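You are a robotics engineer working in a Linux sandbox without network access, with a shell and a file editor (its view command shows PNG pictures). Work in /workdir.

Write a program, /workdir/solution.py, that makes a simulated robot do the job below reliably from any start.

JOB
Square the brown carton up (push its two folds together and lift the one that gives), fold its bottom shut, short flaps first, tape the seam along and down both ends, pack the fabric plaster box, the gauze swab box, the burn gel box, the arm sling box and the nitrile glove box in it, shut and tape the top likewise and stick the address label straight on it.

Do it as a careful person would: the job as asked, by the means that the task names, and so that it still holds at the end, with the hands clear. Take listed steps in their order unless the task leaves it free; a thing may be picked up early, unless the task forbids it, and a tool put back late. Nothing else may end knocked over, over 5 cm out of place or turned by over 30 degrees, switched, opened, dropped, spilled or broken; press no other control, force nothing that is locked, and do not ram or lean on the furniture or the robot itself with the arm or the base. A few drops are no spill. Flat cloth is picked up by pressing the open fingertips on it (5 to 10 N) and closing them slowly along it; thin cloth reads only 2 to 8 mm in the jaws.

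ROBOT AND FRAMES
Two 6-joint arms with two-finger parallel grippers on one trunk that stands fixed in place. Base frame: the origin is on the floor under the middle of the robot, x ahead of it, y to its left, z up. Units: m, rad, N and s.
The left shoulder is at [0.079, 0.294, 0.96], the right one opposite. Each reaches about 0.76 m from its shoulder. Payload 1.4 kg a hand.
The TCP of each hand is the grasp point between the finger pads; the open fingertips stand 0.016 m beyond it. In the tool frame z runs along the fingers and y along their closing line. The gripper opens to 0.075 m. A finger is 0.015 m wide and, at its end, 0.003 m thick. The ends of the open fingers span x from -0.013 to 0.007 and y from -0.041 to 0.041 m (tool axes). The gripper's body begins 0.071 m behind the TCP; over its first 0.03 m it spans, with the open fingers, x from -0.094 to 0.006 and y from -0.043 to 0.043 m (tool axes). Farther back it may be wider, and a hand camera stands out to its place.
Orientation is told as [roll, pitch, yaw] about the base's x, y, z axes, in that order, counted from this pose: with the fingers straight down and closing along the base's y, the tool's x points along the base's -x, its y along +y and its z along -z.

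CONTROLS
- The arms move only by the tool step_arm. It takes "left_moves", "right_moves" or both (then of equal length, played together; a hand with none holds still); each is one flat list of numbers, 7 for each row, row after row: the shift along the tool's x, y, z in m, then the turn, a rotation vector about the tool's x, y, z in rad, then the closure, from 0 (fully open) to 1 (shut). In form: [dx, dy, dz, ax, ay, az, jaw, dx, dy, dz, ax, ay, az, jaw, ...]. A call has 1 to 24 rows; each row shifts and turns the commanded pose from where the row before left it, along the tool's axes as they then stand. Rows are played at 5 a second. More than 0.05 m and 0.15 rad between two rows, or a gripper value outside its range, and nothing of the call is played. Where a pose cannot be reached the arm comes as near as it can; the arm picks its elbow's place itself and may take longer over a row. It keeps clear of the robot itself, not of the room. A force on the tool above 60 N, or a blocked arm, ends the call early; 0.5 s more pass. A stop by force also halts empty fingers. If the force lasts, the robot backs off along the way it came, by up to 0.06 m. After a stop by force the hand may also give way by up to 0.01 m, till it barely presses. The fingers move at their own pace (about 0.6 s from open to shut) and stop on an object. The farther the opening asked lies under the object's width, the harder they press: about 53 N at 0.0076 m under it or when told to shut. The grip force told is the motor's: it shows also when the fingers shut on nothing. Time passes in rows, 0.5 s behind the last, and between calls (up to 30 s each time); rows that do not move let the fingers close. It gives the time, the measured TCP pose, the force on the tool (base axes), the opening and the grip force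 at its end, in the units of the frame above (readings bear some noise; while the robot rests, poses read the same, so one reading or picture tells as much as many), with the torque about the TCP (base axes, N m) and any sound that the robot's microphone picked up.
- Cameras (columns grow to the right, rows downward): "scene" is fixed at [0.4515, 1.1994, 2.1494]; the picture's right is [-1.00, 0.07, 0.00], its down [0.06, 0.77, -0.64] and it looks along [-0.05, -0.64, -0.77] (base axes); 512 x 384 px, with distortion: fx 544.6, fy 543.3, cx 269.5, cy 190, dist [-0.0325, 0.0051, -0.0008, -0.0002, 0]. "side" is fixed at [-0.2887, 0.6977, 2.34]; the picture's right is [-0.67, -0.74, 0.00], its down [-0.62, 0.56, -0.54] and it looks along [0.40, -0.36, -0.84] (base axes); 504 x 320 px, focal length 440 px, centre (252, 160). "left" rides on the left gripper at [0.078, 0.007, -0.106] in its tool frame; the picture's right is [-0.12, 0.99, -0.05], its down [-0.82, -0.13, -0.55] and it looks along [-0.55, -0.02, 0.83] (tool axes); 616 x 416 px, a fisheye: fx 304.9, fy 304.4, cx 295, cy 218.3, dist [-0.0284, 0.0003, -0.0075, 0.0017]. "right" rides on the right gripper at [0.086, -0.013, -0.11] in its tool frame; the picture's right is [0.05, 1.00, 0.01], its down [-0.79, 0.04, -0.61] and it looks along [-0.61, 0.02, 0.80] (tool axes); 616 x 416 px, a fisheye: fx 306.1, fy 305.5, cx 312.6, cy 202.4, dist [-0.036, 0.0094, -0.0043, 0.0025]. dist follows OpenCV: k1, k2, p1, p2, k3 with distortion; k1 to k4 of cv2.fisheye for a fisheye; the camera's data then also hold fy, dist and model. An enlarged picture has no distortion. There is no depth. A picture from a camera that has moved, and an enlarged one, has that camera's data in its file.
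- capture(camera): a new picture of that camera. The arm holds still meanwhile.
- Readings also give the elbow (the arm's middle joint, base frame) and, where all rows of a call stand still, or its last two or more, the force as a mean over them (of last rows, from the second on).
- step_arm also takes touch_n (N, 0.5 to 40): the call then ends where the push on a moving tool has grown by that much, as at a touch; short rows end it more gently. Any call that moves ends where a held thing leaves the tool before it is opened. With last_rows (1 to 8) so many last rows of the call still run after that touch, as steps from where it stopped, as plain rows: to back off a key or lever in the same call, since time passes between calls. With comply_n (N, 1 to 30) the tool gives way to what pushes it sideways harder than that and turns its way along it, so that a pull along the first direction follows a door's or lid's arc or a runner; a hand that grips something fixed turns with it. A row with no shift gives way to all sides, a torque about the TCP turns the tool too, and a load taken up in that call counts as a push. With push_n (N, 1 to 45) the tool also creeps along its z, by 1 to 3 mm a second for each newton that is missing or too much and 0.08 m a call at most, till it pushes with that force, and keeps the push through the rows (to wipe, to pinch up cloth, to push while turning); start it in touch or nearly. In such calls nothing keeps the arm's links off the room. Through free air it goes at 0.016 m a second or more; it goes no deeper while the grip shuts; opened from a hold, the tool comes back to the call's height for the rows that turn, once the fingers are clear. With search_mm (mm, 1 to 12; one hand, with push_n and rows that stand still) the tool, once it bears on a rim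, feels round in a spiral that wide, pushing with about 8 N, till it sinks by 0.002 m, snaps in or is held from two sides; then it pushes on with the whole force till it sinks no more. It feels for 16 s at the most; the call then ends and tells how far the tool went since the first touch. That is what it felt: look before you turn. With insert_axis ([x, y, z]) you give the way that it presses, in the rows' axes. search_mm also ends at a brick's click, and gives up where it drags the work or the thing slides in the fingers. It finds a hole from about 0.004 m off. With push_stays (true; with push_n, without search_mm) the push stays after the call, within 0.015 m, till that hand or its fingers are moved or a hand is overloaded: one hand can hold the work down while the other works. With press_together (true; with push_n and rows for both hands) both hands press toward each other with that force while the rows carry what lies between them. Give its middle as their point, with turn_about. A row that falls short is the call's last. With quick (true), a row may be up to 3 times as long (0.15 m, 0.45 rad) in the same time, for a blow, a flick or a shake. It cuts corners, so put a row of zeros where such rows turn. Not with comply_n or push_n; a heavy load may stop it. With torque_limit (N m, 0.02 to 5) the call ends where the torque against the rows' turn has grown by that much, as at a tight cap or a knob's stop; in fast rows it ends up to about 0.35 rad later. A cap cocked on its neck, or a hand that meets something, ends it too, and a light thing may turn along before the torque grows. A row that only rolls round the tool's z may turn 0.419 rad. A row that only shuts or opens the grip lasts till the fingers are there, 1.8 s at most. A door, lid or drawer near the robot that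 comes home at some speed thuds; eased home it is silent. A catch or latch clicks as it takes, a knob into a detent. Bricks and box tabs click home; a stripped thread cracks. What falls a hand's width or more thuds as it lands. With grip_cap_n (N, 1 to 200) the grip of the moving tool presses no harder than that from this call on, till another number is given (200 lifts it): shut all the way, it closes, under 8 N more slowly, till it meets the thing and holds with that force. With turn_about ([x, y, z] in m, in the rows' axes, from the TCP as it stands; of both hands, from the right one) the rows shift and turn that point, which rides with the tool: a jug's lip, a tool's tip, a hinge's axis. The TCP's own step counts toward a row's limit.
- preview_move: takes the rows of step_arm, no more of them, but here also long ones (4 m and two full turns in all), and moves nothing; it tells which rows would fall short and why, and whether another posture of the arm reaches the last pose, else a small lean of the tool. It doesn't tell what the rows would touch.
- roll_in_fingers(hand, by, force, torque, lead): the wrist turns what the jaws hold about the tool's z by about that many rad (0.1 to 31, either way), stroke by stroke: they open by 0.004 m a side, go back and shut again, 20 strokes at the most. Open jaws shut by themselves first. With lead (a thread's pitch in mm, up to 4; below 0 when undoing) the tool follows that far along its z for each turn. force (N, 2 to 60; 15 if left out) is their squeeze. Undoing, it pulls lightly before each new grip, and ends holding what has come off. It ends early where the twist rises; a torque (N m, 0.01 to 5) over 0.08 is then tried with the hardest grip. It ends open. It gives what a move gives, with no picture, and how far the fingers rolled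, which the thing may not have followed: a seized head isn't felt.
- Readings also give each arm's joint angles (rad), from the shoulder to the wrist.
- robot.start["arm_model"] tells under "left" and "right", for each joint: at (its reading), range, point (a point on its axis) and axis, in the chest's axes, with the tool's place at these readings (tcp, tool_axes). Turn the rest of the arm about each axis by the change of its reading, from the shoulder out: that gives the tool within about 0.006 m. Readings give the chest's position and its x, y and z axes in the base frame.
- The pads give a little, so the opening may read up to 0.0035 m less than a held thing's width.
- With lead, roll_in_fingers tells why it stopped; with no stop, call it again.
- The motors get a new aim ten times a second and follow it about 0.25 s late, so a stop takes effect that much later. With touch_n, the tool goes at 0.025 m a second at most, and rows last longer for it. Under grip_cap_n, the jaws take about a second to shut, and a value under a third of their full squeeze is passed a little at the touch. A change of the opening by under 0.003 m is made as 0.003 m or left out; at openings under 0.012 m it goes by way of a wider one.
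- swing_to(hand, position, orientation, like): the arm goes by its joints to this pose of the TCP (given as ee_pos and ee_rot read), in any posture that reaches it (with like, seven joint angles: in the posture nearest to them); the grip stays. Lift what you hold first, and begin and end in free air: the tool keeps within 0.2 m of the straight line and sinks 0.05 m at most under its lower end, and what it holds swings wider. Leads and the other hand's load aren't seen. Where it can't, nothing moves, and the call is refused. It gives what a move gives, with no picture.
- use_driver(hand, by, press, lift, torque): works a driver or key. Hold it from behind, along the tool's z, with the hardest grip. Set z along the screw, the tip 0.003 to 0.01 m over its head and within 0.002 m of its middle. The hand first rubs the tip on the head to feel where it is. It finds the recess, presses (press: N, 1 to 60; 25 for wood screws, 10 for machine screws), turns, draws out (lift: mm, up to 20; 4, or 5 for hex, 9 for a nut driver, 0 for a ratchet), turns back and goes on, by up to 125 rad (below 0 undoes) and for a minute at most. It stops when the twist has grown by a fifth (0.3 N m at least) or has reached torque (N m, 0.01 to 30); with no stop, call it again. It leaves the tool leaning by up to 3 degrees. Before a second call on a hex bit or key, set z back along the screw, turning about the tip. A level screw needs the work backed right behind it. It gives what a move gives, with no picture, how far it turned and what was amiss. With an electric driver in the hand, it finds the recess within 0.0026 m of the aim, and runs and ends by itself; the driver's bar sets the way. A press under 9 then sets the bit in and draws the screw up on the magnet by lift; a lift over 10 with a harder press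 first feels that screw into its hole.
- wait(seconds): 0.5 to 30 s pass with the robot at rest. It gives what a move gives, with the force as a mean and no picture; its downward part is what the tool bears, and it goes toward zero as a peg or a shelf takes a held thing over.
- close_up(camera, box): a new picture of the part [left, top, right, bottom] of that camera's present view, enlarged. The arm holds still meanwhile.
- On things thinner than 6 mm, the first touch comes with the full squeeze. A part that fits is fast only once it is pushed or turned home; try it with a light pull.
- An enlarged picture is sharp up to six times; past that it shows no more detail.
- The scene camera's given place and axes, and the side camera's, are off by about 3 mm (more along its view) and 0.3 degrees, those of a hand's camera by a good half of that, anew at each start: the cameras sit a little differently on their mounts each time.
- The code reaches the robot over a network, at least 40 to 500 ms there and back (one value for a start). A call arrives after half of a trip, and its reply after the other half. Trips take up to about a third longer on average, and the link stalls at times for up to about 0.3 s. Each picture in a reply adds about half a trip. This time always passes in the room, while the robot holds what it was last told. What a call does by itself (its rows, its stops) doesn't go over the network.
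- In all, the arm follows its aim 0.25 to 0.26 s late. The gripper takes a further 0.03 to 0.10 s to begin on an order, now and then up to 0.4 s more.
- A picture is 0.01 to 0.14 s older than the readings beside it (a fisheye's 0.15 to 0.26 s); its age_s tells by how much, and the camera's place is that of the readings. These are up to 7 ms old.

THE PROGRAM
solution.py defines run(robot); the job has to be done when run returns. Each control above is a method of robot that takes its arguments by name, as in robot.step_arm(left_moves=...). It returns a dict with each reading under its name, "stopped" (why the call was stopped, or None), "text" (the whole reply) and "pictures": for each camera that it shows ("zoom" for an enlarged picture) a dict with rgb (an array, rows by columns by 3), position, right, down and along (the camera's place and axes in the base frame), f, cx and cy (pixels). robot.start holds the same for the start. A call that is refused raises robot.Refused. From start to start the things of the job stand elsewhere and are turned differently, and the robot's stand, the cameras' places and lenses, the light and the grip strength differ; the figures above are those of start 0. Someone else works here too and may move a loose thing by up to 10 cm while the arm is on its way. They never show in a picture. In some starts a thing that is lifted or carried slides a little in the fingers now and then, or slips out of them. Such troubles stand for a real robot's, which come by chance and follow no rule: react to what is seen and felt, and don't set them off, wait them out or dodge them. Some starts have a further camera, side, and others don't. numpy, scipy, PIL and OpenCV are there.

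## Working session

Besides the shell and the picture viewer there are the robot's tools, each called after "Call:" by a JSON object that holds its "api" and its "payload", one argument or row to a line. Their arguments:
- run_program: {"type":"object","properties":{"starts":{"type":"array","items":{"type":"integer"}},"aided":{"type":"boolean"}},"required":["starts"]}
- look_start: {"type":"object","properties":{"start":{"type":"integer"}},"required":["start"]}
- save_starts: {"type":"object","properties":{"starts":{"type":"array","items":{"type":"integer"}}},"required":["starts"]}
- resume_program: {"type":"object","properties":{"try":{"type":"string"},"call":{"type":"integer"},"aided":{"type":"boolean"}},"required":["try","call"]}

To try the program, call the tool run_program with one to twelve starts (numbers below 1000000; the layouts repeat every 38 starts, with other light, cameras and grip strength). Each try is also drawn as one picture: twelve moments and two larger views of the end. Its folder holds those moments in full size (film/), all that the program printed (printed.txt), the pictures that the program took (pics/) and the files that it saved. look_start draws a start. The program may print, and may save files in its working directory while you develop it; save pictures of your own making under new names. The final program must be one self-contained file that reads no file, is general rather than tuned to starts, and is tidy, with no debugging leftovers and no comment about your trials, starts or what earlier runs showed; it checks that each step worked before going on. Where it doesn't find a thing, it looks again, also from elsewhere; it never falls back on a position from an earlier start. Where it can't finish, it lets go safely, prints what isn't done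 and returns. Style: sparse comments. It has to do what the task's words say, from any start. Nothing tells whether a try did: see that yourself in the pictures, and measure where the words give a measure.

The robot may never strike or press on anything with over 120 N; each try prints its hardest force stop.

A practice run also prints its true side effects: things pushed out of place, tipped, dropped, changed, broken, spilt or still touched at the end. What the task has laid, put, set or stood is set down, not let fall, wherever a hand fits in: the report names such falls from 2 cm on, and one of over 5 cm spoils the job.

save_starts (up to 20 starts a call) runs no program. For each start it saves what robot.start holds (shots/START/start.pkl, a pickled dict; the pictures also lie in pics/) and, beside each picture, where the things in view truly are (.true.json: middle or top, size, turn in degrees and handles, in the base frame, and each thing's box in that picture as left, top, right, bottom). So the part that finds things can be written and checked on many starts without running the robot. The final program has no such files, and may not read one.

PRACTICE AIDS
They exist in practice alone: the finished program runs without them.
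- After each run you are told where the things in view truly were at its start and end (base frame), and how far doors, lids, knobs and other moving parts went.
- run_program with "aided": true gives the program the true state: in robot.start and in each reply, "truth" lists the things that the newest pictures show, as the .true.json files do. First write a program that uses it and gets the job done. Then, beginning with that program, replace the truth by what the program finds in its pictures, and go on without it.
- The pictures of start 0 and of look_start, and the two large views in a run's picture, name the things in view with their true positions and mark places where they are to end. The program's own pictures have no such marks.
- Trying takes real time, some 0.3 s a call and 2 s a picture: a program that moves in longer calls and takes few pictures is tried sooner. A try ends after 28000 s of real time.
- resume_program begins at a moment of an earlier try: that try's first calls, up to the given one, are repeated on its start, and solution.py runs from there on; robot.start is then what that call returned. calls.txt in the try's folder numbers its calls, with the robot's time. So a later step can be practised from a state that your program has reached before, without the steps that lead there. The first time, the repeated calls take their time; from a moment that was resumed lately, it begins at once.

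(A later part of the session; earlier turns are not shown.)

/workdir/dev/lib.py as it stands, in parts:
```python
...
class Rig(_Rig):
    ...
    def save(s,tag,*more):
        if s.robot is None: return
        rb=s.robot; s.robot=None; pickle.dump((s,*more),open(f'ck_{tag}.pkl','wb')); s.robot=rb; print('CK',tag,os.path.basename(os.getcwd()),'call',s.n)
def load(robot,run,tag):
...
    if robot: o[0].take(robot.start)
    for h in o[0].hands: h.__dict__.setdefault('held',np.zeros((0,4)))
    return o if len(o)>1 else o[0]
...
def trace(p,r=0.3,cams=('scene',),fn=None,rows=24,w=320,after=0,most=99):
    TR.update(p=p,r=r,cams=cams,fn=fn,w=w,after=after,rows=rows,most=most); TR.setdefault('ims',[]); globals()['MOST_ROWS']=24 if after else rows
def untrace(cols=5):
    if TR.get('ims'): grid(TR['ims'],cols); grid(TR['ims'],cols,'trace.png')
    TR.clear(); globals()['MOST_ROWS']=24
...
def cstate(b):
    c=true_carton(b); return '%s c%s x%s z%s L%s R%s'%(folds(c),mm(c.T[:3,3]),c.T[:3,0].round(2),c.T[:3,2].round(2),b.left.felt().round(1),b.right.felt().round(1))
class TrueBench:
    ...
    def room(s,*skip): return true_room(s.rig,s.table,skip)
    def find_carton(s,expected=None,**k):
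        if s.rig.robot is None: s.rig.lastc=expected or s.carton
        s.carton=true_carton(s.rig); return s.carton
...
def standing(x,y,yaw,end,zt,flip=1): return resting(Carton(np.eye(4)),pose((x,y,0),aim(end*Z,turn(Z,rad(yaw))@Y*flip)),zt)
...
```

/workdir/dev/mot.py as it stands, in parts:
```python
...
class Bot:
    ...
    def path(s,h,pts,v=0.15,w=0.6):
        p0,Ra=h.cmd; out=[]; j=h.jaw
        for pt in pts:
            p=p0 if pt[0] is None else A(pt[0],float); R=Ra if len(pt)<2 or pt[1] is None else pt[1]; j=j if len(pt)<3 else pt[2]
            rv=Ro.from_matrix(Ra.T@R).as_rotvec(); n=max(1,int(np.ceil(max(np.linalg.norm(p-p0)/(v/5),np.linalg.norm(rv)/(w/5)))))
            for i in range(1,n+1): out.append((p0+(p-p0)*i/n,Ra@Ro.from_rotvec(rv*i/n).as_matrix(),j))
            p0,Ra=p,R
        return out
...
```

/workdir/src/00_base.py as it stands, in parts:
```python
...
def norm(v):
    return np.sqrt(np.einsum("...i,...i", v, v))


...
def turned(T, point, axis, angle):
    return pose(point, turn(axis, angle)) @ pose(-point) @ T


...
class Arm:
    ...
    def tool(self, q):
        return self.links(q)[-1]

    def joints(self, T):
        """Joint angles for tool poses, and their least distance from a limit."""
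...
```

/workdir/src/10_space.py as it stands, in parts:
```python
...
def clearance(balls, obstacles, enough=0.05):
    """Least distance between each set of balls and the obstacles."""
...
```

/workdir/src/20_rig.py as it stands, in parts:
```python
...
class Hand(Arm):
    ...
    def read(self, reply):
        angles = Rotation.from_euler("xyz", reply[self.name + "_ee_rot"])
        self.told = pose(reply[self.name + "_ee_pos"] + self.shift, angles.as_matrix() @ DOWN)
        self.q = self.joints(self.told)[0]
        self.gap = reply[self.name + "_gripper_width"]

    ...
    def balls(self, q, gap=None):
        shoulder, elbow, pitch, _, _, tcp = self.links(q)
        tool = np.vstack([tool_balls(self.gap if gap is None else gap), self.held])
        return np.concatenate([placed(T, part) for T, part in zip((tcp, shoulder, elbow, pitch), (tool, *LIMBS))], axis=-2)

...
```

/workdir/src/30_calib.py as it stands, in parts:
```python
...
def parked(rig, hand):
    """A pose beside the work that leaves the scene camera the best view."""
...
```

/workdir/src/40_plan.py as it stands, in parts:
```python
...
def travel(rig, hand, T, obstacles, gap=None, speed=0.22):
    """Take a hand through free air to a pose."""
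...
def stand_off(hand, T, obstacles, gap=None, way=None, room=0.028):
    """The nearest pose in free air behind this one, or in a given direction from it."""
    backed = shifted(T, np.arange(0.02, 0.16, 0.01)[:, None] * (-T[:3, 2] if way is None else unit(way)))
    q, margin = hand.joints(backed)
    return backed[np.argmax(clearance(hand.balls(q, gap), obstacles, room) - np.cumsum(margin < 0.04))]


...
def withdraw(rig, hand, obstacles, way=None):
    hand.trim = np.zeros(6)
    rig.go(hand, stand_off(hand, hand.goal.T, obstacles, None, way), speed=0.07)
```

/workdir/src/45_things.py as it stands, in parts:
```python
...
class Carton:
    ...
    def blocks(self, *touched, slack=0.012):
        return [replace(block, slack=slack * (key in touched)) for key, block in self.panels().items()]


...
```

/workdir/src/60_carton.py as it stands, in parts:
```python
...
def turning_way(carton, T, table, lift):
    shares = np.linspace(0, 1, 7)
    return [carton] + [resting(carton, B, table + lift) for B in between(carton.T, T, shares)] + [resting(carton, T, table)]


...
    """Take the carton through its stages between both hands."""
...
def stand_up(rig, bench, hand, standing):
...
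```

```bash
cd /workdir && cat src/60_carton.py src/65_flaps.py
```

```text
# ---------------------------------------------------------------- turning the carton

CLASP_WIDTH = 0.055


def lowest(carton):
    return min(block.corners[:, 2].min() for block in carton.blocks())


def resting(carton, T, height):
    carton = replace(carton, T=T)
    return replace(carton, T=shifted(T, (height - lowest(carton)) * Z))


def end_wall(carton, hand):
    return max(("left", "right"), key=lambda name: carton.wall(name)[0][1, 1] * hand.side)


def wall_clasp(hand, stages, room):
    """Open fingertips on an end wall, rocking on them from stage to stage: the poses, the spot held, and their cost."""
    name = end_wall(stages[0], hand)
    leans = np.linspace(-0.5, 0.5, 7)
    edges = np.where(leans[:, None] > 0, vec(-0.007, 0, 0.016), vec(0.007, 0, 0.016))
    holds = (pose((0, CARD / 2, 0), aim(-Y, X) @ turn(Z, np.arange(36) * np.pi / 18))[:, None] @ pose((0, 0, -0.016))
             @ pose(edges, turn(Y, leans)) @ pose(-edges))
    ways = np.array([stage.wall(name)[0] @ holds for stage in stages])
    rocking = 4 * (leans - leans[:, None]) ** 2
    total, trail = np.zeros(holds.shape[:2]), []
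    for stage, T in zip(stages, ways):
        through = total[:, None] + rocking
        trail.append(through.argmin(axis=2))
        cost = unease(hand, T.reshape(-1, 4, 4), room + TRUNK + stage.blocks(name), CLASP_WIDTH)
        total = through.min(axis=2) + cost.reshape(total.shape) + leans ** 2
    roll, lean = np.unravel_index(total.argmin(), total.shape)
    way = []
    for T, back in zip(ways[::-1], trail[::-1]):
        way.insert(0, T[roll, lean])
        lean = back[roll, lean]
    return way, at(inv(stages[0].T), stages[0].wall(name)[0][:3, 3]), total.min()


def couple(hand, stages, room):
    """The same for shut fingers that swivel a standing carton clockwise by pushing on its end walls."""
    mouth, name = Mouth(stages[0]), end_wall(stages[0], hand)
    spot = at(inv(stages[0].T), mouth.place(hand.side * (HALF + 0.002), hand.side * 0.052, -0.05))
    way, cost = best_way(hand, [(touching(at(stage.T, spot), facing(-stage.wall(name)[0][:3, 1], 1.15)),
                                 room + TRUNK + stage.blocks(name, slack=0.006)) for stage in stages], 0, room=0.008)
    return way, spot, cost


def turning_way(carton, T, table, lift):
    shares = np.linspace(0, 1, 7)
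    return [carton] + [resting(carton, B, table + lift) for B in between(carton.T, T, shares)] + [resting(carton, T, table)]


def carry(rig, bench, stages, clasp, gap, force):
    """Take the carton through its stages between both hands."""
    room = bench.room()
    plans = {hand: clasp(hand, stages, room) for hand in rig.hands}

    def move(n, *steps, **how):
        ways = {}
        for hand, (way, spot, _) in plans.items():
            out = unit(stages[n].T[:3, :3] @ (spot - plans[rig.other(hand)][1]))
            ways[hand] = [Aim(shifted(way[n], off * out), gap, -push * out) for push, off in steps]
        return rig.move(ways, **how) if how else ways

    for hand, (near,) in move(0, (0, 0.025)).items():
        travel(rig, hand, feasible(near.T, plans[hand][2], "clasp the carton"), room + stages[0].blocks(), gap)
    move(0, (0, 0), (force, 0), speed=0.04)
    for n in range(1, len(stages)):
        move(n, (force, 0), speed=0.08, spin=0.35)
    move(-1, (0, 0), (0, 0.025), speed=0.04)
    bench.find_carton(stages[-1])


def carton_balls(carton):
    """Balls along the carton's outermost edges."""
    edges = [carton.flap(name, end) for name, end in product(WALLS, (BOTTOM, TOP))]
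    return np.vstack([placed(T, string((-length / 2, 0, z), (length / 2, 0, z), 0.004, 7))
                      for T, length in edges for z in (0, FLAP)])


def rolling_way(hand, lying, standing, room):
    """Tool poses that stand a lying carton up: pinch the upper flap, lift, and roll half a turn about the slanting fingers."""
    end = BOTTOM if standing.T[2, 2] < 0 else TOP
    name = max(WALLS, key=lambda wall: lying.wall(wall)[0][2, 1])
    best = (None, None, np.inf)
    for slant, flip in product(np.arange(-0.45, 0.46, 0.15), (0, np.pi)):
        hold = pose((0, 0, FLAP - 0.028), turn(Y, slant) @ DOWN @ turn(Z, flip))
        held = placed(inv(lying.flap(name, end, -0.2)[0] @ hold), carton_balls(lying.folded(end, **{name: -0.2})))
        ends, total = [], slant ** 2
        for carton, bends in ((lying, vec(0.25, 0.4, 0.55, 0.7, 0.85)), (standing, vec(0.25, 0.35, 0.45, 0.55, 0.65))):
            T = carton.flap(name, end, -bends)[0] @ hold
            cost = unease(hand, T, room + TRUNK, 0.05) + 4 * bends ** 2
            ends.append(T[cost.argmin()])
            total += cost.min()
        if total > min(best[2], 100):
            continue
        axes = hand.tool(np.linspace(*hand.joints(np.array(ends))[0], 13))[:, :3, :3]
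        places = np.linspace(ends[0][:3, 3], ends[1][:3, 3], 13)
        for back, clear in product((0, 0.04, 0.08), (0.04, 0.08, 0.11)):
            way = pose(places - back * unit(ends[0][:3, 2] * (1, 1, 0)), axes)
            way[:, 2, 3] += np.maximum(lowest(lying) + clear - placed(way, held)[..., 2].min(axis=1), 0)
            free = clearance(placed(way, held), room + TRUNK, 0.04).min()
            cost = total + unease(hand, way, room + TRUNK, 0).max() + 10 * (back + clear) + 10 * (1 - free / 0.04) ** 2
            if cost + 100 * (free < 0.01) < best[2]:
                best = ([ends[0], *way, ends[1]], at(lying.flap(name, end)[0], hold[:3, 3]), cost + 100 * (free < 0.01))
    return best


def stand_up(rig, bench, hand, standing):
    lying, room = bench.carton, bench.room()
    way, flap, _ = rolling_way(hand, lying, standing, room)
    before = pose(flap, way[0][:3, :3])
    reach(rig, hand, before, room + lying.blocks(), 0.06)
    rig.go(hand, Aim(between(before, way[0], 0.5), 0.03), Aim(way[0], 0.014), speed=0.03)
    print(rig.grip(hand, 0, 30))
    for k in (1, 4, 7, 10):
        rig.go(hand, *way[k:k + 3 + (k == 10)], speed=0.1, spin=0.5)
    rig.go(hand, Aim(way[-1], None, -1.5 * Z), speed=0.04)
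    rig.go(hand, way[-1])
    rig.grip(hand, 0.05)
    withdraw(rig, hand, room + standing.blocks())


# ---------------------------------------------------------------- flaps

SHANK, HEEL_DIP = vec(-0.008, 0, -0.004), rad(48)
FLAT = np.pi / 2


class Mouth:
    """The upper end of a standing carton as the robot faces it: its walls' names, its middle and its axes."""

    def __init__(self, carton):
        self.end = TOP if carton.T[2, 2] > 0 else BOTTOM
        self.right, self.left = sorted(("left", "right"), key=lambda name: carton.wall(name)[0][:3, 1] @ (-0.5, 1, 0))
        self.along = unit(carton.T[:3, 0] * (1, 1, 0)) * (1 if self.left == "right" else -1)
        self.out = np.cross(self.along, Z)
        self.near, self.far = sorted(("front", "back"), key=lambda name: carton.wall(name)[0][:3, 1] @ self.out)
        self.middle = np.mean([carton.flap(name, self.end)[0][:3, 3] for name in (self.near, self.far)], axis=0) + CARD / 2 * Z
        self.carton = carton

    def place(self, along=0.0, out=0.0, up=0.0):
        return self.middle + along * self.along + out * self.out + up * Z

    def folded(self, short, near, far):
        return self.carton.folded(self.end, left=short, right=short, **{self.near: near, self.far: far})

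    def flaps(self, *names):
        return [(name, self.end) for name in names or WALLS]


def dipped(direction, dip):
    return direction * np.cos(dip) - Z * np.sin(dip)


def on_flap(flap, axes, out):
    """Poses of shut fingers that bear on a flap's outer face or, reaching over it, on its edge."""
    T = touching(at(flap, (0, 0, out)), axes)
    balls = placed(inv(flap) @ T, tool_balls(0)[np.r_[:24, len(FINGER):len(FINGER) + 24]])
    beyond = np.maximum(balls[..., 2] - FLAP, 0)
    sunk = np.where(beyond < balls[..., 3], np.sqrt(np.abs(balls[..., 3] ** 2 - beyond ** 2)) - balls[..., 1], 0).max(axis=1)
    return shifted(T, (sunk[:, None] + CARD / 2) * flap[:3, 1])[sunk < 0.035]


def feasible(way, cost, what):
    if cost >= 100:
        raise Failed("there is no room to " + what)
    return way


def fold_short_flaps(rig, bench):
    """Both at once, so that the carton stays put, and far past flat, since they spring back."""
    mouth, room = Mouth(bench.carton), bench.room()
    folds, ways = rad(np.arange(-15, 136, 15)), {}
    for hand, name in zip(rig.hands, (mouth.left, mouth.right)):
        fence = Block(pose(mouth.place(-0.1 * hand.side, 0, 0.25), aim(Z, mouth.along)), (0.2, 0.6, 0.42))
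        flaps = mouth.carton.flap(name, mouth.end, folds)[0]
        stations = [(on_flap(flap, facing(-flap[:3, 1], 1.1 + max(1.2 - fold, 0)), np.interp(fold, (1.3, 2.1), (0.064, 0.044))),
                     [*room, *TRUNK, fence, *mouth.folded(fold, 0, 0).blocks(*mouth.flaps(), slack=0.006)])
                    for flap, fold in zip(flaps, folds)]
        way = feasible(*best_way(hand, stations, 0, room=0.012), "fold the short flaps")
        ways[hand] = [Aim(T, 0, -3.5 * (fold > 0) * flap[:3, 1]) for T, flap, fold in zip(way, flaps, folds)]
    for hand, way in ways.items():
        reach(rig, hand, way[0].T, room + mouth.carton.blocks(), 0)
    rig.lead({hand: way[1:] for hand, way in ways.items()}, 3)
    rig.call("wait", seconds=10)
    rig.move({hand: [goal.T for goal in way[:3:-1]] for hand, way in ways.items()}, 0.06)
    for hand in rig.hands:
        withdraw(rig, hand, room + mouth.folded(1.3, 0, 0).blocks())
    bench.find_carton(mouth.folded(1.35, 0, 0))


def edge_way(hand, mouth, name, folds, other, obstacles):
    """Aims that bear a long flap down with the fingers lying across its edge."""
    stations, inward = [], 1 if name == mouth.near else -1
    for fold in folds:
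        carton = mouth.folded(FLAT, fold, other) if inward > 0 else mouth.folded(FLAT, max(fold, other), fold)
        edge = at(carton.flap(name, mouth.end)[0], FLAP * Z)
        T = touching(edge + 0.05 * Z, facing(dipped(mouth.out, max(fold - 0.7, 0)), 0.36), SHANK)
        for _ in range(8):
            T = shifted(T, -clearance(placed(T, tool_balls(0)), [carton.panels()[name, mouth.end]])[:, None] * Z)
        stations.append((T, obstacles + TRUNK + carton.blocks(*mouth.flaps(name, mouth.near), slack=0.01)))
    way = feasible(*best_way(hand, stations, 0, room=0.01), "fold a long flap")
    leans = np.maximum(0.38 - folds / 3, 0) * (inward > 0)
    forces = np.minimum(0.35, folds - folds[0]) / (FLAP * np.sin(folds + leans))
    return [Aim(T, 0, force * dipped(mouth.out, FLAT - lean), SHANK) for T, lean, force in zip(way, leans, forces)]


def fold_long_flaps(rig, bench, target):
    """The right hand keeps the short flaps down, with its tips and its heel, till the far flap has passed over them."""
    left, right = rig.hands
    mouth, room = Mouth(bench.carton), bench.room()

    def over_short_flaps(up):
        return touching(mouth.place(0.06, -0.024, up), aim(dipped(mouth.along, HEEL_DIP), Z), (-0.006, 0, 0.016))

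    folds = rad(vec(0, 15, 30, 45, 58, 70))
    flaps = mouth.carton.flap(mouth.far, mouth.end, folds)[0]
    holds = inv(flaps[0]) @ pinches(at(flaps[0], 0.058 * Z) + 0.092 * mouth.along, mouth.out)
    cost = sum(unease(left, flap @ holds, [*room, *TRUNK, right.obstacle(over_short_flaps(0.07 * (fold > 0.8)), 0),
                                           *mouth.folded(1.8, 0, fold).blocks(*mouth.flaps(mouth.far))], CARD)
               for flap, fold in zip(flaps, folds))
    way = feasible(flaps @ holds[cost.argmin()], cost.min(), "take hold of the far flap")
    reach(rig, left, way[0], room + mouth.carton.blocks(), 0.05)
    rig.grip(left, 0)
    reach(rig, right, over_short_flaps(0.035), room + mouth.carton.blocks(), 0, way=Z)
    rig.go(right, Aim(over_short_flaps(-0.011), 0, -1.5 * Z), speed=0.04)
    rig.go(left, *[Aim(T, 0, -3 * Z) for T in way[1:4]], speed=0.05, spin=0.3)
    begun = mouth.folded(FLAT, 0, 0.8).blocks()
    withdraw(rig, right, room + begun, way=Z)

    mouth = Mouth(bench.find_carton(mouth.folded(FLAT, 0, 0.8)))
    aims = edge_way(right, mouth, mouth.near, rad(np.arange(0, 91, 10)), 0.8, room + [left.obstacle()])
    reach(rig, right, shifted(aims[0].T, 0.012 * Z), room + begun, way=Z)
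    rig.go(left, *[Aim(T, 0, -5 * Z) for T in way[4:]], speed=0.05, spin=0.3, rest=18)
    rig.go(left, Aim(way[3], 0, -3 * Z), speed=0.05)
    rig.lead({right: aims + aims[-1:],
              left: [Aim(way[3], 0, -3 * Z - goal.push * (0.6, 0.6, 0)) for goal in aims + aims[-1:]]}, 3)
    rig.go(left, way[3])
    rig.call("wait", seconds=4)
    rig.go(right, *[goal.T for goal in aims[:3:-1]], shifted(aims[4].T, 0.03 * Z), speed=0.05)
    folded = mouth.folded(FLAT, 0.9, 0.75)
    travel(rig, right, parked(rig, right), room + folded.blocks())
    drag = target @ inv(bench.find_carton(folded).T)
    rig.go(left, *(between(bench.carton.T, target, np.linspace(0.2, 1, 5)) @ inv(bench.carton.T) @ left.T), speed=0.06, spin=0.3)
    rig.settle(left, 0.003)
    rig.grip(left, 0.025)
    folded = replace(folded, T=drag @ bench.carton.T)
    withdraw(rig, left, room + folded.blocks())
    bench.find_carton(folded)
```

```bash
cd /workdir && cat src/70_tape.py dev/lib.py dev/dry
```

```text
# ---------------------------------------------------------------- taping

TAB = 0.053
ASIDE = vec(1.2, 0.6, 1.2, 1.1, 0, 0)
FIRST_SLANT, LAST_SLANT, CUT_SLANT = rad(-6), rad(54), rad(30)
GUN_BALLS = np.vstack([string((-0.14, -0.017, 0), (-0.04, -0.017, 0), 0.017, 5), string((0.1, -0.04, 0), (0.125, -0.045, 0), 0.033, 2),
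                       [(*(ROLL + 0.026 * turn(Z, k * np.pi / 4) @ X), 0.033) for k in range(8)]])


def gun_hold(tilt, flip=1):
    """The tool's pose on the gun's handle, with the hand's camera to the nose unless flipped."""
    return pose((-0.05, -0.017, -0.004), aim(-Z + np.tan(tilt) * X, flip * X))


def take_gun(rig, bench, hold):
    right = rig.right
    reach(rig, right, bench.gun @ hold, bench.room() + bench.carton.blocks(), 0.06)
    rig.grip(right, 0)
    right.load = (0.48, inv(hold)[:3, 3])
    rig.go(right, shifted(bench.gun @ hold, 0.06 * Z), speed=0.05, rest=2)
    right.load = (right.weigh(right.load[1]), right.load[1])
    right.held = placed(inv(hold), GUN_BALLS)


def lay_gun(rig, bench, hold, T):
    right, room = rig.right, bench.room("red tape gun") + bench.carton.blocks()
    travel(rig, right, shifted(T @ hold, 0.04 * Z), room, speed=0.15)
    rig.go(right, T @ hold, speed=0.04)
    right.load, right.held = (0.0, np.zeros(3)), np.zeros((0, 4))
    rig.go(right, T @ hold, rest=2)
    rig.grip(right, 0.06)
    bench.gun = T
    withdraw(rig, right, room + gun_blocks(T))


class Strip:
    """A run of the tape gun over a carton's seam: up the right end, along the top and down the left end."""

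    def __init__(self, rig, mouth, hold):
        self.rig, self.hand, self.mouth, self.hold = rig, rig.right, mouth, hold
        self.roller = at(inv(hold), ROLLER)
        self.normals = (-mouth.along, Z, mouth.along)
        self.off, self.extra = np.zeros(3), np.zeros(3)

    def aim(self, along, up, slant, push=0.0):
        axes = aim(-self.mouth.out, dipped(-self.mouth.along, FLAT - slant))
        T = pose(self.mouth.place(along, 0, up) + self.off, axes) @ pose(-ROLLER) @ self.hold
        return Aim(T, 0, self.extra + push, self.roller)

    def on(self, face, place, force=0.0, lift=0.0):
        """The roller on one of the three faces, so far along the tape from the middle of the top."""
        lift += ROLLER_RADIUS
        along, up = ((-HALF - lift, place + HALF), (place, lift), (HALF + lift, HALF - place))[face]
        return self.aim(along, up, np.interp(place, (-0.07, 0.09), (FIRST_SLANT, LAST_SLANT)), -force * self.normals[face])

    def hover(self, *aims):
        self.extra = np.zeros(3)
        self.rig.go(self.hand, *[replace(goal, push=self.extra) for goal in (self.hand.goal, *aims)], speed=0.04, spin=0.3)
        self.rig.settle(self.hand, 0.002, self.roller)

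    def press(self, face, place, force):
        """Roll to a place; tells whether tape came off the roll."""
        normal = self.normals[face]
        if self.rig.go(self.hand, self.on(face, place, force), speed=0.03, spin=0.3):
            raise Failed("the tape gun was blocked")
        lacking = self.hand.lacking()
        self.extra = self.extra + 0.5 * (lacking - normal * (lacking @ normal))
        self.extra *= 2.5 / max(norm(self.extra), 2.5)
        self.off = self.off - 0.7 * normal * (self.hand.miss @ normal)
        return self.rig.hears("rip")

    def roll(self, face, start, end, force):
        """Lay tape along a face; where it stops coming off the roll, go back and press harder."""
        place, laid, tries = start, start - 0.005, 0
        while tries < 4:
            if self.press(face, place, force + 1.2 * tries):
                laid = place
            if place - laid > (0.016 if place == end else 0.028):
                tries += 1
                place = max(laid, start - 0.003 * tries)
            elif place == end:
                return True
            else:
                place = min(end, place + (0.006 if end - place < 0.04 else 0.009))
        return False


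def hold_long_flaps(rig, bench):
    """Bring both long flaps down between the left hand's fingertips, and keep them there."""
    mouth, left = Mouth(bench.carton), rig.left
    T = touching(mouth.place(0.04), aim(dipped(-mouth.along, 1.05), mouth.along))
    reach(rig, left, shifted(T, 0.066 * Z), bench.room("red tape gun") + mouth.carton.blocks(), OPEN_WIDTH, way=Z)
    aims = []
    for fold in rad([42, 50, 58, 66, 74, 82, 90, 90]):
        gap = min(OPEN_WIDTH, WIDTH + CARD - 0.106 * np.sin(fold))
        aims.append(Aim(shifted(T, (WIDTH + CARD - gap) / 2 / np.tan(fold) * Z), gap, -np.interp(fold, (0.7, FLAT), (1, 16)) * Z))
    rig.lead({left: aims}, 4, True)


def brace(rig, bench, strip):
    """Press the carton on the table with the left hand, out of the way of the gun."""
    mouth, left = strip.mouth, rig.left
    gun = [rig.right.obstacle(goal.T) for goal in (rig.right.goal, strip.on(2, HALF - 0.016, lift=0.005), strip.on(2, HALF + TAB),
                                                   strip.aim(HALF + 0.016, -TAB, CUT_SLANT))]
    room = bench.room("red tape gun")
    spots = np.array(list(product((0, 0.03, 0.06), (0.02, 0.04, 0.06))))
    axes = facing(-Z, 1.2)
    T = np.vstack([touching(mouth.place(*spot, 0.002), axes) for spot in spots])
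    cost = unease(left, T, room + TRUNK + gun + mouth.carton.blocks(*mouth.flaps()), 0, 0.025) + np.repeat(12 * norm(spots), len(axes)) + T[:, 2, 2]
    T = feasible(T[cost.argmin()], cost.min(), "hold the carton")
    reach(rig, left, shifted(T, 0.008 * Z), room + mouth.carton.blocks(), 0, way=Z)
    rig.lead({left: [Aim(T, 0, -force * Z) for force in (6, 12, 18)]}, 4, True)


def let_go_of_top(rig, bench, way):
    obstacles = bench.room("red tape gun") + bench.carton.blocks()
    rig.go(rig.left, rig.left.goal.T)
    withdraw(rig, rig.left, obstacles + [rig.right.obstacle()], way=way)
    travel(rig, rig.left, rig.left.tool(ASIDE), obstacles)


def tape_seam(rig, bench, hold):
    strip = Strip(rig, Mouth(bench.carton), hold)
    travel(rig, rig.right, strip.on(0, -HALF - TAB, lift=0.04).T, bench.room("red tape gun") + bench.carton.blocks(), speed=0.15)
    hold_long_flaps(rig, bench)
    mouth = strip.mouth = Mouth(bench.find_carton(strip.mouth.folded(FLAT, FLAT, FLAT)))
    strip.hover(strip.on(0, -HALF - TAB, lift=0.004))
    strip.roll(0, -HALF - TAB, -HALF - 0.008, 5)
    strip.hover(strip.aim(-HALF - 0.014, 0.008, FIRST_SLANT), strip.aim(-HALF - 0.006, 0.017, FIRST_SLANT),
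                strip.on(1, 0.012 - HALF, lift=0.004))
    strip.roll(1, 0.012 - HALF, -0.04, 6)
    let_go_of_top(rig, bench, Z + mouth.along)
    strip.roll(1, -0.04, HALF - 0.011, 7)
    brace(rig, bench, strip)
    strip.hover(strip.on(1, HALF - 0.011, lift=0.004), strip.aim(HALF + 0.008, 0.016, LAST_SLANT),
                strip.aim(HALF + 0.017, 0.006, LAST_SLANT), strip.on(2, HALF + 0.01, lift=0.004))
    strip.roll(2, HALF + 0.01, HALF + TAB, 5)
    for slant in np.linspace(LAST_SLANT, CUT_SLANT, 5)[1:]:
        rig.go(rig.right, strip.aim(HALF + ROLLER_RADIUS, -TAB, slant, -5 * mouth.along), speed=0.03, spin=0.3)
        if rig.hears("snap"):
            break
    strip.hover(strip.aim(HALF + 0.035, -0.04, rad(45)))
    let_go_of_top(rig, bench, Z + mouth.out)
import glob, os, pickle, time, sys, json
for _f in sorted(glob.glob('/workdir/src/[0-9]*.py')): exec(compile(open(_f).read(),_f,'exec'))
np.set_printoptions(precision=3,suppress=True,linewidth=200)
A=np.array
_Rig=Rig
class Rig(_Rig):
    def __init__(s,robot):
        s.n=0; s.T={}; s.fresh=[]; s.t=0; s.take(robot.start); super().__init__(robot)
    def take(s,r):
        s.t=r.get('t',s.t)
        if r.get('truth'):
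            s.fresh=[t['name'] for t in r['truth']]
            s.T.update({t['name'].replace('brown carton ',''):t for t in r['truth']})
        for k in r:
            if 'heard' in k and r[k]!='rip': print('  SOUND',s.n,k,r[k])
    def look(s,name,points=None): return super().look(name,points) if s.robot else s.camera(name)
    def call(s,name,**k):
        if s.robot is None:
            s.n+=1
            for h in s.hands:
                if name=='swing_to' and k['hand']==h.name: h.order=pose(k['position']+h.shift,Rotation.from_euler('xyz',k['orientation']).as_matrix()@DOWN)
                if h.name+'_moves' in k: h.gap=(1-k[h.name+'_moves'][-1])*OPEN_WIDTH
            s.heard='rip snap'; return {'stopped':None}
        try: r=super().call(name,**k)
        except s.robot.Refused as e: print('  refused',name,e); raise
        s.n+=1; s.take(r)
        if 't' in r: s.last={a:b for a,b in r.items() if a not in('pictures','truth')}
        if r['stopped']: print('  stopped',s.n,r['stopped'])
        if TR and name=='step_arm' and s.n>=TR['after']:
            n=s.n; txt=TR['fn']() if TR['fn'] else ''
            for cam in TR['cams']:
                c=s.camera(cam); p=TR['p']() if callable(TR['p']) else TR['p']
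                v=s.look(cam,A(p)+TR['r']*A([[1,.7,0],[-1,-.7,0],[1,-.7,0],[-1,.7,0]])@c.T[:3,:3].T) if cam in s.fixed else s.look(cam)
                im=cv2.resize((255*(v.rgb[...,::-1]/255.)**.7).astype(np.uint8),(TR['w'],TR['w']*3//4),interpolation=cv2.INTER_AREA); cv2.putText(im,str(n),(2,12),0,.45,(0,255,255),1); TR['ims'].append(im)
            if txt: print(n,txt)
            globals()['MOST_ROWS']=TR['rows']
            if len(TR['ims'])>=TR['most']: untrace(); raise Failed('trace done')
        return r
    def move(s,ways,*a_,**k):
        for h,w in ways.items():
            q,m=h.joints(A([a.T if isinstance(a,Aim) else a for a in w]))
            if m.min()<0: print('  ! limit',h.name,m.argmin(),len(m),q[m.argmin()].round(2),m.min().round(2))
        r=super().move(ways,*a_,**k); s.ideal(); return r
    def swing(s,h,T): r=super().swing(h,T); s.ideal(); return r
    def ideal(s):
        for h in s.hands*(s.robot is None):
            q=h.joints(h.goal.T)[0]; h.q=h.joints(h.order)[0]-h.heading*h.stiction+(h.weight(q)-h.torques(q,h.goal.point,h.goal.push))/STIFFNESS; h.told=h.tool(h.q)
    def snap(s,p,r=0.2,cam='scene',tag=None):
        c=s.camera(cam); v=s.look(cam,A(p)+r*A([[1,.7,0],[-1,-.7,0],[1,-.7,0],[-1,.7,0]])@c.T[:3,:3].T)
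        if v and s.robot: cv2.imwrite(f's_{s.n:03d}_{tag or cam}.png',v.rgb[...,::-1])
        return v
    def ang(s):
        return ' '.join(''.join(w[0] for w in n.split()[:2])+'=%d'%t['now'] for n,t in sorted(s.T.items()) if 'now' in t and t['name'] in s.fresh)
    def save(s,tag,*more):
        if s.robot is None: return
        rb=s.robot; s.robot=None; pickle.dump((s,*more),open(f'ck_{tag}.pkl','wb')); s.robot=rb; print('CK',tag,os.path.basename(os.getcwd()),'call',s.n)
def load(robot,run,tag):
    o=pickle.load(open(glob.glob(f'/workdir/runs/{run}*/ck_{tag}.pkl')[0],'rb')); o[0].robot=robot; o[0].heard=''
    if robot: o[0].take(robot.start)
    for h in o[0].hands: h.__dict__.setdefault('held',np.zeros((0,4)))
    return o if len(o)>1 else o[0]
def tpose(t): return pose(t['centre'],turn(Z,rad(t['yaw'])))
def wire(im,v,T,size,col=(0,255,255),sc=1):
    c=A(list(product((-.5,.5),repeat=3)))
    for i in range(8):
        for j in range(i):
            if np.abs(c[i]-c[j]).sum()==1:
                uv=v.pixels(at(T,np.linspace(c[i],c[j],6)*size)); cv2.polylines(im,[(((uv+.5)*sc-.5)*8).astype(np.int32)],False,col,1,cv2.LINE_AA,3)
def grid(ims,cols,out='/workdir/view/a.png',sc=1):
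    h=max(i.shape[0] for i in ims); w=max(i.shape[1] for i in ims); M=np.zeros((-(-len(ims)//cols)*h,cols*w,3),np.uint8)
    for k,i in enumerate(ims): M[(k//cols)*h:(k//cols)*h+i.shape[0],(k%cols)*w:(k%cols)*w+i.shape[1]]=i
    cv2.imwrite(out,M if sc==1 else cv2.resize(M,None,fx=sc,fy=sc,interpolation=cv2.INTER_AREA))
def ortho(v,T,x0,x1,y0,y1,res=0.0005,step=0.02):
    xs=np.arange(x0,x1,res); ys=np.arange(y1,y0,-res); P=np.stack([*np.meshgrid(xs,ys),np.zeros((len(ys),len(xs)))],-1)
    uv=v.pixels(at(T,P)).astype(np.float32); im=cv2.remap(v.rgb[...,::-1],uv[...,0],uv[...,1],cv2.INTER_LINEAR)
    im=(255*(im/255.)**0.6).astype(np.uint8)
    if step:
        for x in np.arange(np.ceil(x0/step),x1/step)*step:
            cv2.putText(im,'%d'%round(x*1000),(int((x-x0)/res)-10,10),0,0.35,(0,255,255),1)
            for y in np.arange(np.ceil(y0/step),y1/step)*step: cv2.circle(im,(round((x-x0)/res),round((y1-y)/res)),1,(0,255,255),-1)
        for y in np.arange(np.ceil(y0/step),y1/step)*step: cv2.putText(im,'%d'%round(y*1000),(0,int((y1-y)/res)+4),0,0.35,(0,255,255),1)
    return im
BOXN=['fabric plaster box','gauze swab box','burn gel box','arm sling box','nitrile glove box']
def true_carton(b,look=True):
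    P={}
    if look and b.robot is None: return b.lastc
    if look:
        p=getattr(b,'lastc',None); p=A(b.T['brown carton']['centre']) if p is None else p.T[:3,3]
        for cam in b.fixed:
            b.fresh=[]; b.look(cam,p+0.25*A([[1,.7,0],[-1,-.7,0],[1,-.7,0],[-1,.7,0]])@b.fixed[cam].T[:3,:3].T); P.update({n:t for n,t in b.T.items() if t['name'] in b.fresh})
        for cam in (*b.fixed,'left','right'):
            if sum(n.endswith('flap') for n in P)<3: b.fresh=[]; b.look(cam); P.update({n:t for n,t in b.T.items() if t['name'] in b.fresh})
        if sum(n.endswith('flap') for n in P)<2: print('  no truth'); return b.lastc
    else: P={n:t for n,t in b.T.items() if t['name'] in b.fresh}
    sh=[t['now'] if n[0]!='b' else 180-t['now'] for n,t in P.items() if n.endswith('wall')]
    c=Carton(np.eye(4),rad(sh[0]) if sh else np.pi/2); a=[];w=[]
    for n,t in b.T.items():
        if n.endswith('flap'): c.folds[n.split()[0],TOP if 'top' in n else BOTTOM]=rad(t['now'])
    for n,t in P.items():
        if n=='brown carton': a.append(c.wall('front')[0][:3,3]); w.append(t['centre'])
        elif n.endswith('wall'): a.append(c.wall(n.split()[0])[0][:3,3]); w.append(t['centre'])
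        elif n.endswith('flap'):
            F=c.flap(n.split()[0],TOP if 'top' in n else BOTTOM)[0]; a+=[F[:3,3],at(F,(0,0,FLAP/2))]; w+=[t['pivot'],t['centre']]
    a,w=A(a),A(w); Rm,e=Rotation.align_vectors(w-w.mean(0),a-a.mean(0)); Rm=Rm.as_matrix()
    c.T=pose(w.mean(0)-Rm@a.mean(0),Rm)
    if e/np.sqrt(len(a))>0.002: print('  true_carton resid',e/np.sqrt(len(a)),len(a))
    b.lastc=c
    return c
def true_room(b,zt,skip=()):
    out=[Block(pose((0.75,0,zt-0.05)),(1.0,2,0.1))]
    if 'red tape gun' in b.T and 'red tape gun' not in skip: out+=gun_blocks(tpose(b.T['red tape gun']))
    if 'address label' in b.T and 'label feeder' not in b.T: out.append(Block(tpose(b.T['address label'])@pose((0,.035,-.0375)),vec(.12,.118,.075)))
    for n in BOXN+['label feeder']:
        if n in b.T and n not in skip: out.append(Block(tpose(b.T[n]),A(b.T[n]['size'])))
    if 'carton leaflet' in b.T:
        t=b.T['carton leaflet']; out.append(Block(tpose(t),A(t['size'])*(1,.5,1)))
    return out
def folds(c): return 'sh=%d '%np.degrees(c.shear)+' '.join('%s%s=%d'%(n[0],'bt'[e>0],np.degrees(a)) for (n,e),a in sorted(c.folds.items(),key=lambda k:k[0][::-1]) if abs(a)>0.04)
def draw_balls(v,balls,gam=0.55):
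    im=(255*(v.rgb[...,::-1]/255.)**gam).astype(np.uint8); m=np.zeros(im.shape[:2],np.uint8)
    for p in balls:
        d=(p[:3]-v.T[:3,3])@v.T[:3,2]
        if d>0.03: cv2.circle(m,tuple((v.pixels(p[:3])*8).astype(int)),int(8*v.f[0]*p[3]/d),1,-1,8,3)
    cv2.drawContours(im,cv2.findContours(m,cv2.RETR_EXTERNAL,1)[0],-1,(0,255,255),1); return im
TR={}
def trace(p,r=0.3,cams=('scene',),fn=None,rows=24,w=320,after=0,most=99):
    TR.update(p=p,r=r,cams=cams,fn=fn,w=w,after=after,rows=rows,most=most); TR.setdefault('ims',[]); globals()['MOST_ROWS']=24 if after else rows
def untrace(cols=5):
    if TR.get('ims'): grid(TR['ims'],cols); grid(TR['ims'],cols,'trace.png')
    TR.clear(); globals()['MOST_ROWS']=24
def mm(v): return (np.asarray(v)*1000).round().astype(int)
def cstate(b):
    c=true_carton(b); return '%s c%s x%s z%s L%s R%s'%(folds(c),mm(c.T[:3,3]),c.T[:3,0].round(2),c.T[:3,2].round(2),b.left.felt().round(1),b.right.felt().round(1))
class TrueBench:
    def __init__(s,b,start):
        s.rig=b; s.start=start
        for f in glob.glob(f'/workdir/shots/{start%38}/pics/*.true.json'):
            j=json.load(open(f))
            for t in (j if isinstance(j,list) else j.get('things',j)): b.T.setdefault(t['name'].replace('brown carton ',''),t)
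        b.fresh=[t['name'] for t in b.T.values()]; s.carton=true_carton(b,False); s.table=np.median([b.T[n]['foot_top_z'][0] for n in BOXN if n in b.T])
    def room(s,*skip): return true_room(s.rig,s.table,skip)
    def find_carton(s,expected=None,**k):
        if s.rig.robot is None: s.rig.lastc=expected or s.carton
        s.carton=true_carton(s.rig); return s.carton
def here(): return int(os.getcwd().split('start')[-1])
def why(h,way,obs,gap=None):
    out=[]
    for k,T in enumerate(way):
        o=obs[k] if isinstance(obs[0],list) else obs
        q,m=h.joints(T); B=h.balls(q,gap); d=[(x.distance(B[:,:3])-B[:,3]) for x in o]; i=int(np.argmin([x.min() for x in d]))
        out.append('z%s J%d:%.2f o%d/b%d:%d'%(T[:3,2].round(1),np.minimum(q-LOW,HIGH-q).argmin()+1,m,i,d[i].argmin(),d[i].min()*1000))
    print(h.name,' | '.join(out))
def look_from(b,h,eye,p,obs):
    cams=pose(eye,aim(p-eye,Z)@turn(Z,np.arange(24)*np.pi/12)); T=cams@inv(h.mount)
    cost=unease(h,T,obs+TRUNK+[b.other(h).obstacle()],None)
    if cost.min()<100: travel(b,h,T[cost.argmin()],obs); return True
    print('  cannot look from',eye)
def small(v,w=400): return cv2.resize((255*(v.rgb[...,::-1]/255.)**.6).astype(np.uint8),(w,int(w*.72)),interpolation=cv2.INTER_AREA)
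def standing(x,y,yaw,end,zt,flip=1): return resting(Carton(np.eye(4)),pose((x,y,0),aim(end*Z,turn(Z,rad(yaw))@Y*flip)),zt)
def _room(s,*skip): return true_room(s.rig,s.table,(*skip,'red tape gun'))+([] if 'red tape gun' in skip else gun_blocks(s.gun if hasattr(s,'gun') else tpose(s.rig.T['red tape gun'])))
TrueBench.room=_room
#!/bin/sh
cd /workdir/view && python3 -c "import sys; sys.path.insert(0,'/workdir'); import solution; solution.run(None)"
```

```bash
cd /workdir && python3 - <<'E'
s=open('src/40_plan.py').read()
s=s.replace('''    q, margin = hand.joints(backed)
    return backed[np.argmax(clearance(hand.balls(q, gap), obstacles, room) - np.cumsum(margin < 0.04))]
''','''    q = hand.joints(backed)[0].clip(LOW + 0.04, HIGH - 0.04)
    astray = norm((hand.tool(q) - backed)[:, :3, 3]) > 0.006
    return hand.tool(q[np.argmax(clearance(hand.balls(q, gap), obstacles, room) - np.cumsum(astray))])
''')
open('src/40_plan.py','w').write(s)
E
cat > solution.py <<'E'
import sys; sys.path.insert(0,'/workdir/dev')
from lib import *
def run(robot):
    b,w,G,g0=load(robot,'067_start30','taped'); L,R=b.hands; c=w.carton
    withdraw(b,R,w.room(),way=Z)
    trace(lambda:w.carton.T[:3,3],.3,fn=lambda:cstate(b),w=260)
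    carry(b,w,turning_way(c,standing(.39,-.045,-6,BOTTOM,w.table).T,w.table,0),couple,0,.6)
    c=w.carton; carry(b,w,turning_way(c,turned(c.T,c.T[:3,3],c.T[:3,0],FLAT),w.table,.012),wall_clasp,CLASP_WIDTH,7)
    untrace(7); b.save('lying',w,G,g0)
    travel(b,L,parked(b,L),w.room()+w.carton.blocks())
    stand_up(b,w,R,standing(.42,-.04,12,TOP,w.table,-1)); w.find_carton(); print(cstate(b))
    b.save('upright',w,G,g0)
E
dev/dry 2>&1 | tail
```

```text
0.0
sh=88 bb=90 fb=90 lb=90 rb=90 c[390 -45 822] x[0.1  0.99 0.  ] z[-0.99  0.1   0.  ] L[-0.  0.  0.] R[-0.  0. -0.]
```

Call:
{"api": "resume_program", "payload": {
  "try": "067_start30",
  "call": 395,
  "aided": true
}}

```text
start 30: the program crashed; ended at 532 s after 114 calls; force stops 0; side effects: none; picture: runs/069_start30/film.png
truly, at the start (base frame, m): brown carton middle [0.361, -0.005, 0.746], turned -88.0 degrees; fabric plaster box middle [0.604, -0.515, 0.756], turned -148.0 degrees; brown carton inside top [0.317, -0.007, 0.823], turned -88.0 degrees; gauze swab box middle [0.336, 0.217, 0.762], turned -99.0 degrees; burn gel box middle [0.359, 0.325, 0.758], turned -162.0 degrees; arm sling box middle [0.453, 0.254, 0.758], turned -43.0 degrees; nitrile glove box middle [0.254, -0.473, 0.759], turned 69.0 degrees; address label middle [0.66, 0.171, 0.819], turned -98.0 degrees; red tape gun middle [0.393, -0.344, 0.773], turned -47.0 degrees; brown carton right bottom flap middle [0.282, -0.192, 0.748], turned to -0.0 degrees (shut 90.0, open 0.0); brown carton right wall middle [0.367, -0.19, 0.748], turned to 2.0 degrees (shut 90.0, open 0.0); brown carton back bottom flap middle [0.277, -0.157, 0.754], turned to 0.0 degrees (shut 90.0, open 0.0); brown carton back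 wall middle [0.366, -0.155, 0.754], turned to 178.0 degrees (shut 90.0, open 0.0); brown carton back top flap middle [0.455, -0.152, 0.754], turned to 0.0 degrees (shut 90.0, open 0.0)
truly, at the end (base frame, m): brown carton middle [0.454, -0.051, 0.87], turned 85.0 degrees; fabric plaster box middle [0.604, -0.515, 0.756], turned -148.0 degrees; brown carton inside top [0.378, -0.044, 0.915], turned 85.0 degrees; gauze swab box middle [0.334, 0.222, 0.762], turned -98.0 degrees; burn gel box middle [0.359, 0.325, 0.758], turned -162.0 degrees; arm sling box middle [0.453, 0.254, 0.758], turned -43.0 degrees; nitrile glove box middle [0.254, -0.473, 0.759], turned 69.0 degrees; address label middle [0.66, 0.171, 0.819], turned -98.0 degrees; brown carton left wall middle [0.367, -0.154, 0.87], turned to 88.5 degrees (shut 90.0, open 0.0); brown carton left top flap middle [0.367, -0.154, 0.785], turned to 0.1 degrees (shut 90.0, open 0.0); brown carton left bottom flap middle [0.372, -0.116, 0.917], turned to 89.9 degrees (shut 90.0, open 0.0); brown carton front top flap middle [0.453, -0.051, 0.781], turned to 1.4 degrees (shut 90.0, open 0.0); brown carton front bottom flap middle [0.416, -0.048, 0.921], turned to 90.2 degrees (shut 90.0, open 0.0); brown carton back wall middle [0.301, -0.034, 0.87], turned to 91.5 degrees (shut 90.0, open 0.0); brown carton back top flap middle [0.302, -0.034, 0.781], turned to 1.3 degrees (shut 90.0, open 0.0); brown carton back bottom flap middle [0.339, -0.037, 0.921], turned to 90.2 degrees (shut 90.0, open 0.0)
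truly, parts that move: brown carton right bottom flap turns from 90 (shut) to 0 (open) degrees: -0 at the start, -0 to 90 on the way, 89.9 at the end; brown carton right wall turns from 90 (shut) to 0 (open) degrees: 2 at the start, 2 to 88.5 on the way, 88.5 at the end; brown carton back bottom flap turns from 90 (shut) to 0 (open) degrees: 0 at the start, 0 to 90.3 on the way, 90.2 at the end; brown carton back wall turns from 90 (shut) to 0 (open) degrees: 178 at the start, 91.5 to 178 on the way, 91.5 at the end; brown carton back top flap turns from 90 (shut) to 0 (open) degrees: 0 at the start, 0 to 1.5 on the way, 1.3 at the end; brown carton left top flap turns from 90 (shut) to 0 (open) degrees: 0 at the start, 0 to 0.1 on the way, 0.1 at the end; brown carton left wall turns from 90 (shut) to 0 (open) degrees: 88.5 at the start, 88.5 to 88.5 on the way, 88.5 at the end; brown carton left bottom flap turns from 90 (shut) to 0 (open) degrees: 90 at the start, 89.9 to 90 on the way, 89.9 at the end
=89 rb=89 c[386 -45 870] x[0.1 1.  0. ] z[ 0.  0. -1.] L[ 0.6 -0.8 -0.9] R[-0.3 -1.3  1.1]
445 sh=88 bb=90 fb=90 lb=89 rb=89 c[386 -45 870] x[0.1 1.  0. ] z[ 0.  0. -1.] L[ 0.5 -1.2 -1.2] R[-0.3 -0.9  0.7]
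451 sh=88 bb=90 fb=90 lb=89 rb=89 c[386 -45 870] x[0.1 1.  0. ] z[ 0.  0. -1.] L[-0.1 -0.6 -0.9] R[-0.3 -0.9  0.6]
455 sh=88 bb=90 fb=90 lb=89 rb=89 c[386 -45 870] x[0.1 1.  0. ] z[ 0.  0. -1.] L[ 1.5 -2.1  0.8] R[-0.3 -0.9  0.6]
459 sh=88 bb=90 fb=90 lb=89 rb=89 c[386 -45 870] x[0.1 1.  0. ] z[ 0.  0. -1.] L[ 1.5 -2.   0.8] R[-0.4 -1.3  1.3]
463 sh=88 bb=90 fb=90 lb=89 rb=89 c[386 -45 870] x[0.1 1.  0. ] z[ 0. -0. -1.] L[ 1.5 -2.   0.8] R[-3.5 -2.2 -2.3]
467 sh=88 bb=90 fb=90 lb=89 rb=89 c[385 -45 870] x[0.1 1.  0. ] z[-0.  0. -1.] L[2.3 3.5 1.4] R[ 0.4 -6.4  0.9]
471 sh=88 bb=90 fb=90 lb=89 rb=89 c[384 -45 881] x[0.1  0.99 0.  ] z[-0.02  0.01 -1.  ] L[1.6 4.1 0.1] R[-1.3 -6.9 -1.1]
475 sh=88 bb=90 fb=90 lb=89 rb=89 c[390 -46 896] x[ 0.13  0.99 -0.03] z[-0.26 -0.   -0.97] L[ 2.   3.6 -0.1] R[-2.  -7.4 -1. ]
479 sh=88 bb=90 fb=90 lb=89 rb=89 c[373 -44 870] x[0.09 1.   0.  ] z[ 0.  0. -1.] L[ 1.1  4.3 -0.6] R[-1.6 -7.  -0.3]
483 sh=88 bb=90 fb=90 lb=89 rb=89 c[374 -44 870] x[ 0.08  1.   -0.  ] z[ 0. -0. -1.] L[1.9 3.8 0.2] R[-3.2 -8.2  0.3]
487 sh=88 bb=90 fb=90 lb=89 rb=89 c[378 -44 870] x[ 0.09  1.   -0.  ] z[-0.  0. -1.] L[0.8 5.3 1.2] R[-2.6 -7.9  0.5]
491 sh=88 bb=90 fb=90 lb=89 rb=89 c[378 -44 870] x[ 0.09  1.   -0.  ] z[-0.  0. -1.] L[1.3 4.8 0.4] R[-2.5 -7.6  1.1]
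495 sh=88 bb=90 fb=90 lb=89 rb=89 c[378 -44 870] x[0.09 1.   0.  ] z[-0.  0. -1.] L[ 2.4  3.7 -0.8] R[-0.4 -7.   0.1]
499 sh=88 bb=90 fb=90 lb=89 rb=89 c[378 -44 870] x[0.09 1.   0.  ] z[-0.  0. -1.] L[ 2.4  3.7 -0.8] R[-1.4 -7.4  1.2]
503 sh=88 bb=90 fb=90 lb=89 rb=89 c[377 -44 870] x[0.09 1.   0.  ] z[-0.  0. -1.] L[ 0.2 -1.5 -0.3] R[ 0.3 -0.1  0.3]
CK lying 069_start30 call 508
Traceback (most recent call last):
  File "solution.py", line 11, in run
    stand_up(b,w,R,standing(.42,-.04,12,TOP,w.table,-1)); w.find_carton(); print(cstate(b))
    ~~~~~~~~^^^^^^^^^^^^^^^^^^^^^^^^^^^^^^^^^^^^^^^^^^^^
  File "/workdir/src/60_carton.py", line 117, in stand_up
    before = pose(flap, way[0][:3, :3])
                        ~~~^^^
TypeError: 'NoneType' object is not subscriptable
```

```bash
cd /workdir && head -14 runs/069_start30/printed.txt
```

```text
397 sh=88 bb=90 fb=90 lb=90 rb=90 c[398 -72 870] x[-0.63  0.78 -0.  ] z[-0. -0. -1.] L[ 0.6 -1.2 -1.1] R[ 0.2 -0.2 -0.9]
401 sh=88 bb=90 fb=90 lb=90 rb=90 c[398 -72 870] x[-0.63  0.78 -0.  ] z[-0. -0. -1.] L[ 0.8 -2.  -1.7] R[-0.1  0.3  0.3]
405 sh=88 bb=90 fb=90 lb=90 rb=90 c[398 -72 870] x[-0.63  0.78 -0.  ] z[ 0.  0. -1.] L[ 0.8 -2.  -1.7] R[-0.3 -0.5  0.4]
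409 sh=88 bb=90 fb=90 lb=90 rb=90 c[399 -73 870] x[-0.62  0.78  0.  ] z[ 0.  0. -1.] L[ 0.3 -0.7 -0.8] R[-0.1 -0.8  0.2]
413 sh=88 bb=90 fb=90 lb=90 rb=90 c[399 -73 870] x[-0.62  0.79 -0.  ] z[ 0. -0. -1.] L[ 0.4 -1.1 -1.2] R[-0.  -0.8  0.2]
417 sh=88 bb=90 fb=90 lb=90 rb=90 c[397 -70 870] x[-0.54  0.84  0.  ] z[-0.  0. -1.] L[ 0.8 -1.6 -1.5] R[-0.  -1.1  0.6]
421 sh=88 bb=90 fb=90 lb=90 rb=90 c[395 -66 870] x[-0.42  0.91  0.  ] z[-0.  0. -1.] L[ 0.8 -1.4 -1.3] R[-0.  -1.6  1.2]
425 sh=88 bb=90 fb=90 lb=90 rb=90 c[393 -61 870] x[-0.29  0.96 -0.  ] z[-0. -0. -1.] L[ 0.9 -1.6 -1.5] R[-0.1 -1.4  1. ]
429 sh=88 bb=90 fb=90 lb=90 rb=90 c[391 -55 870] x[-0.16  0.99  0.  ] z[-0.  0. -1.] L[ 1.  -1.6 -1.5] R[-0.2 -1.1  0.8]
433 sh=88 bb=90 fb=90 lb=90 rb=90 c[388 -51 870] x[-0.04  1.   -0.  ] z[-0. -0. -1.] L[ 0.3 -0.6 -0.9] R[-0.6 -2.2  2.1]
437 sh=88 bb=90 fb=90 lb=90 rb=90 c[386 -45 870] x[0.1 1.  0. ] z[ 0.  0. -1.] L[ 0.7 -0.8 -1. ] R[-0.4 -1.3  1.1]
441 sh=88 bb=90 fb=90 lb=89 rb=89 c[386 -45 870] x[0.1 1.  0. ] z[ 0.  0. -1.] L[ 0.6 -0.8 -0.9] R[-0.3 -1.3  1.1]
445 sh=88 bb=90 fb=90 lb=89 rb=89 c[386 -45 870] x[0.1 1.  0. ] z[ 0.  0. -1.] L[ 0.5 -1.2 -1.2] R[-0.3 -0.9  0.7]
451 sh=88 bb=90 fb=90 lb=89 rb=89 c[386 -45 870] x[0.1 1.  0. ] z[ 0.  0. -1.] L[-0.1 -0.6 -0.9] R[-0.3 -0.9  0.6]
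```

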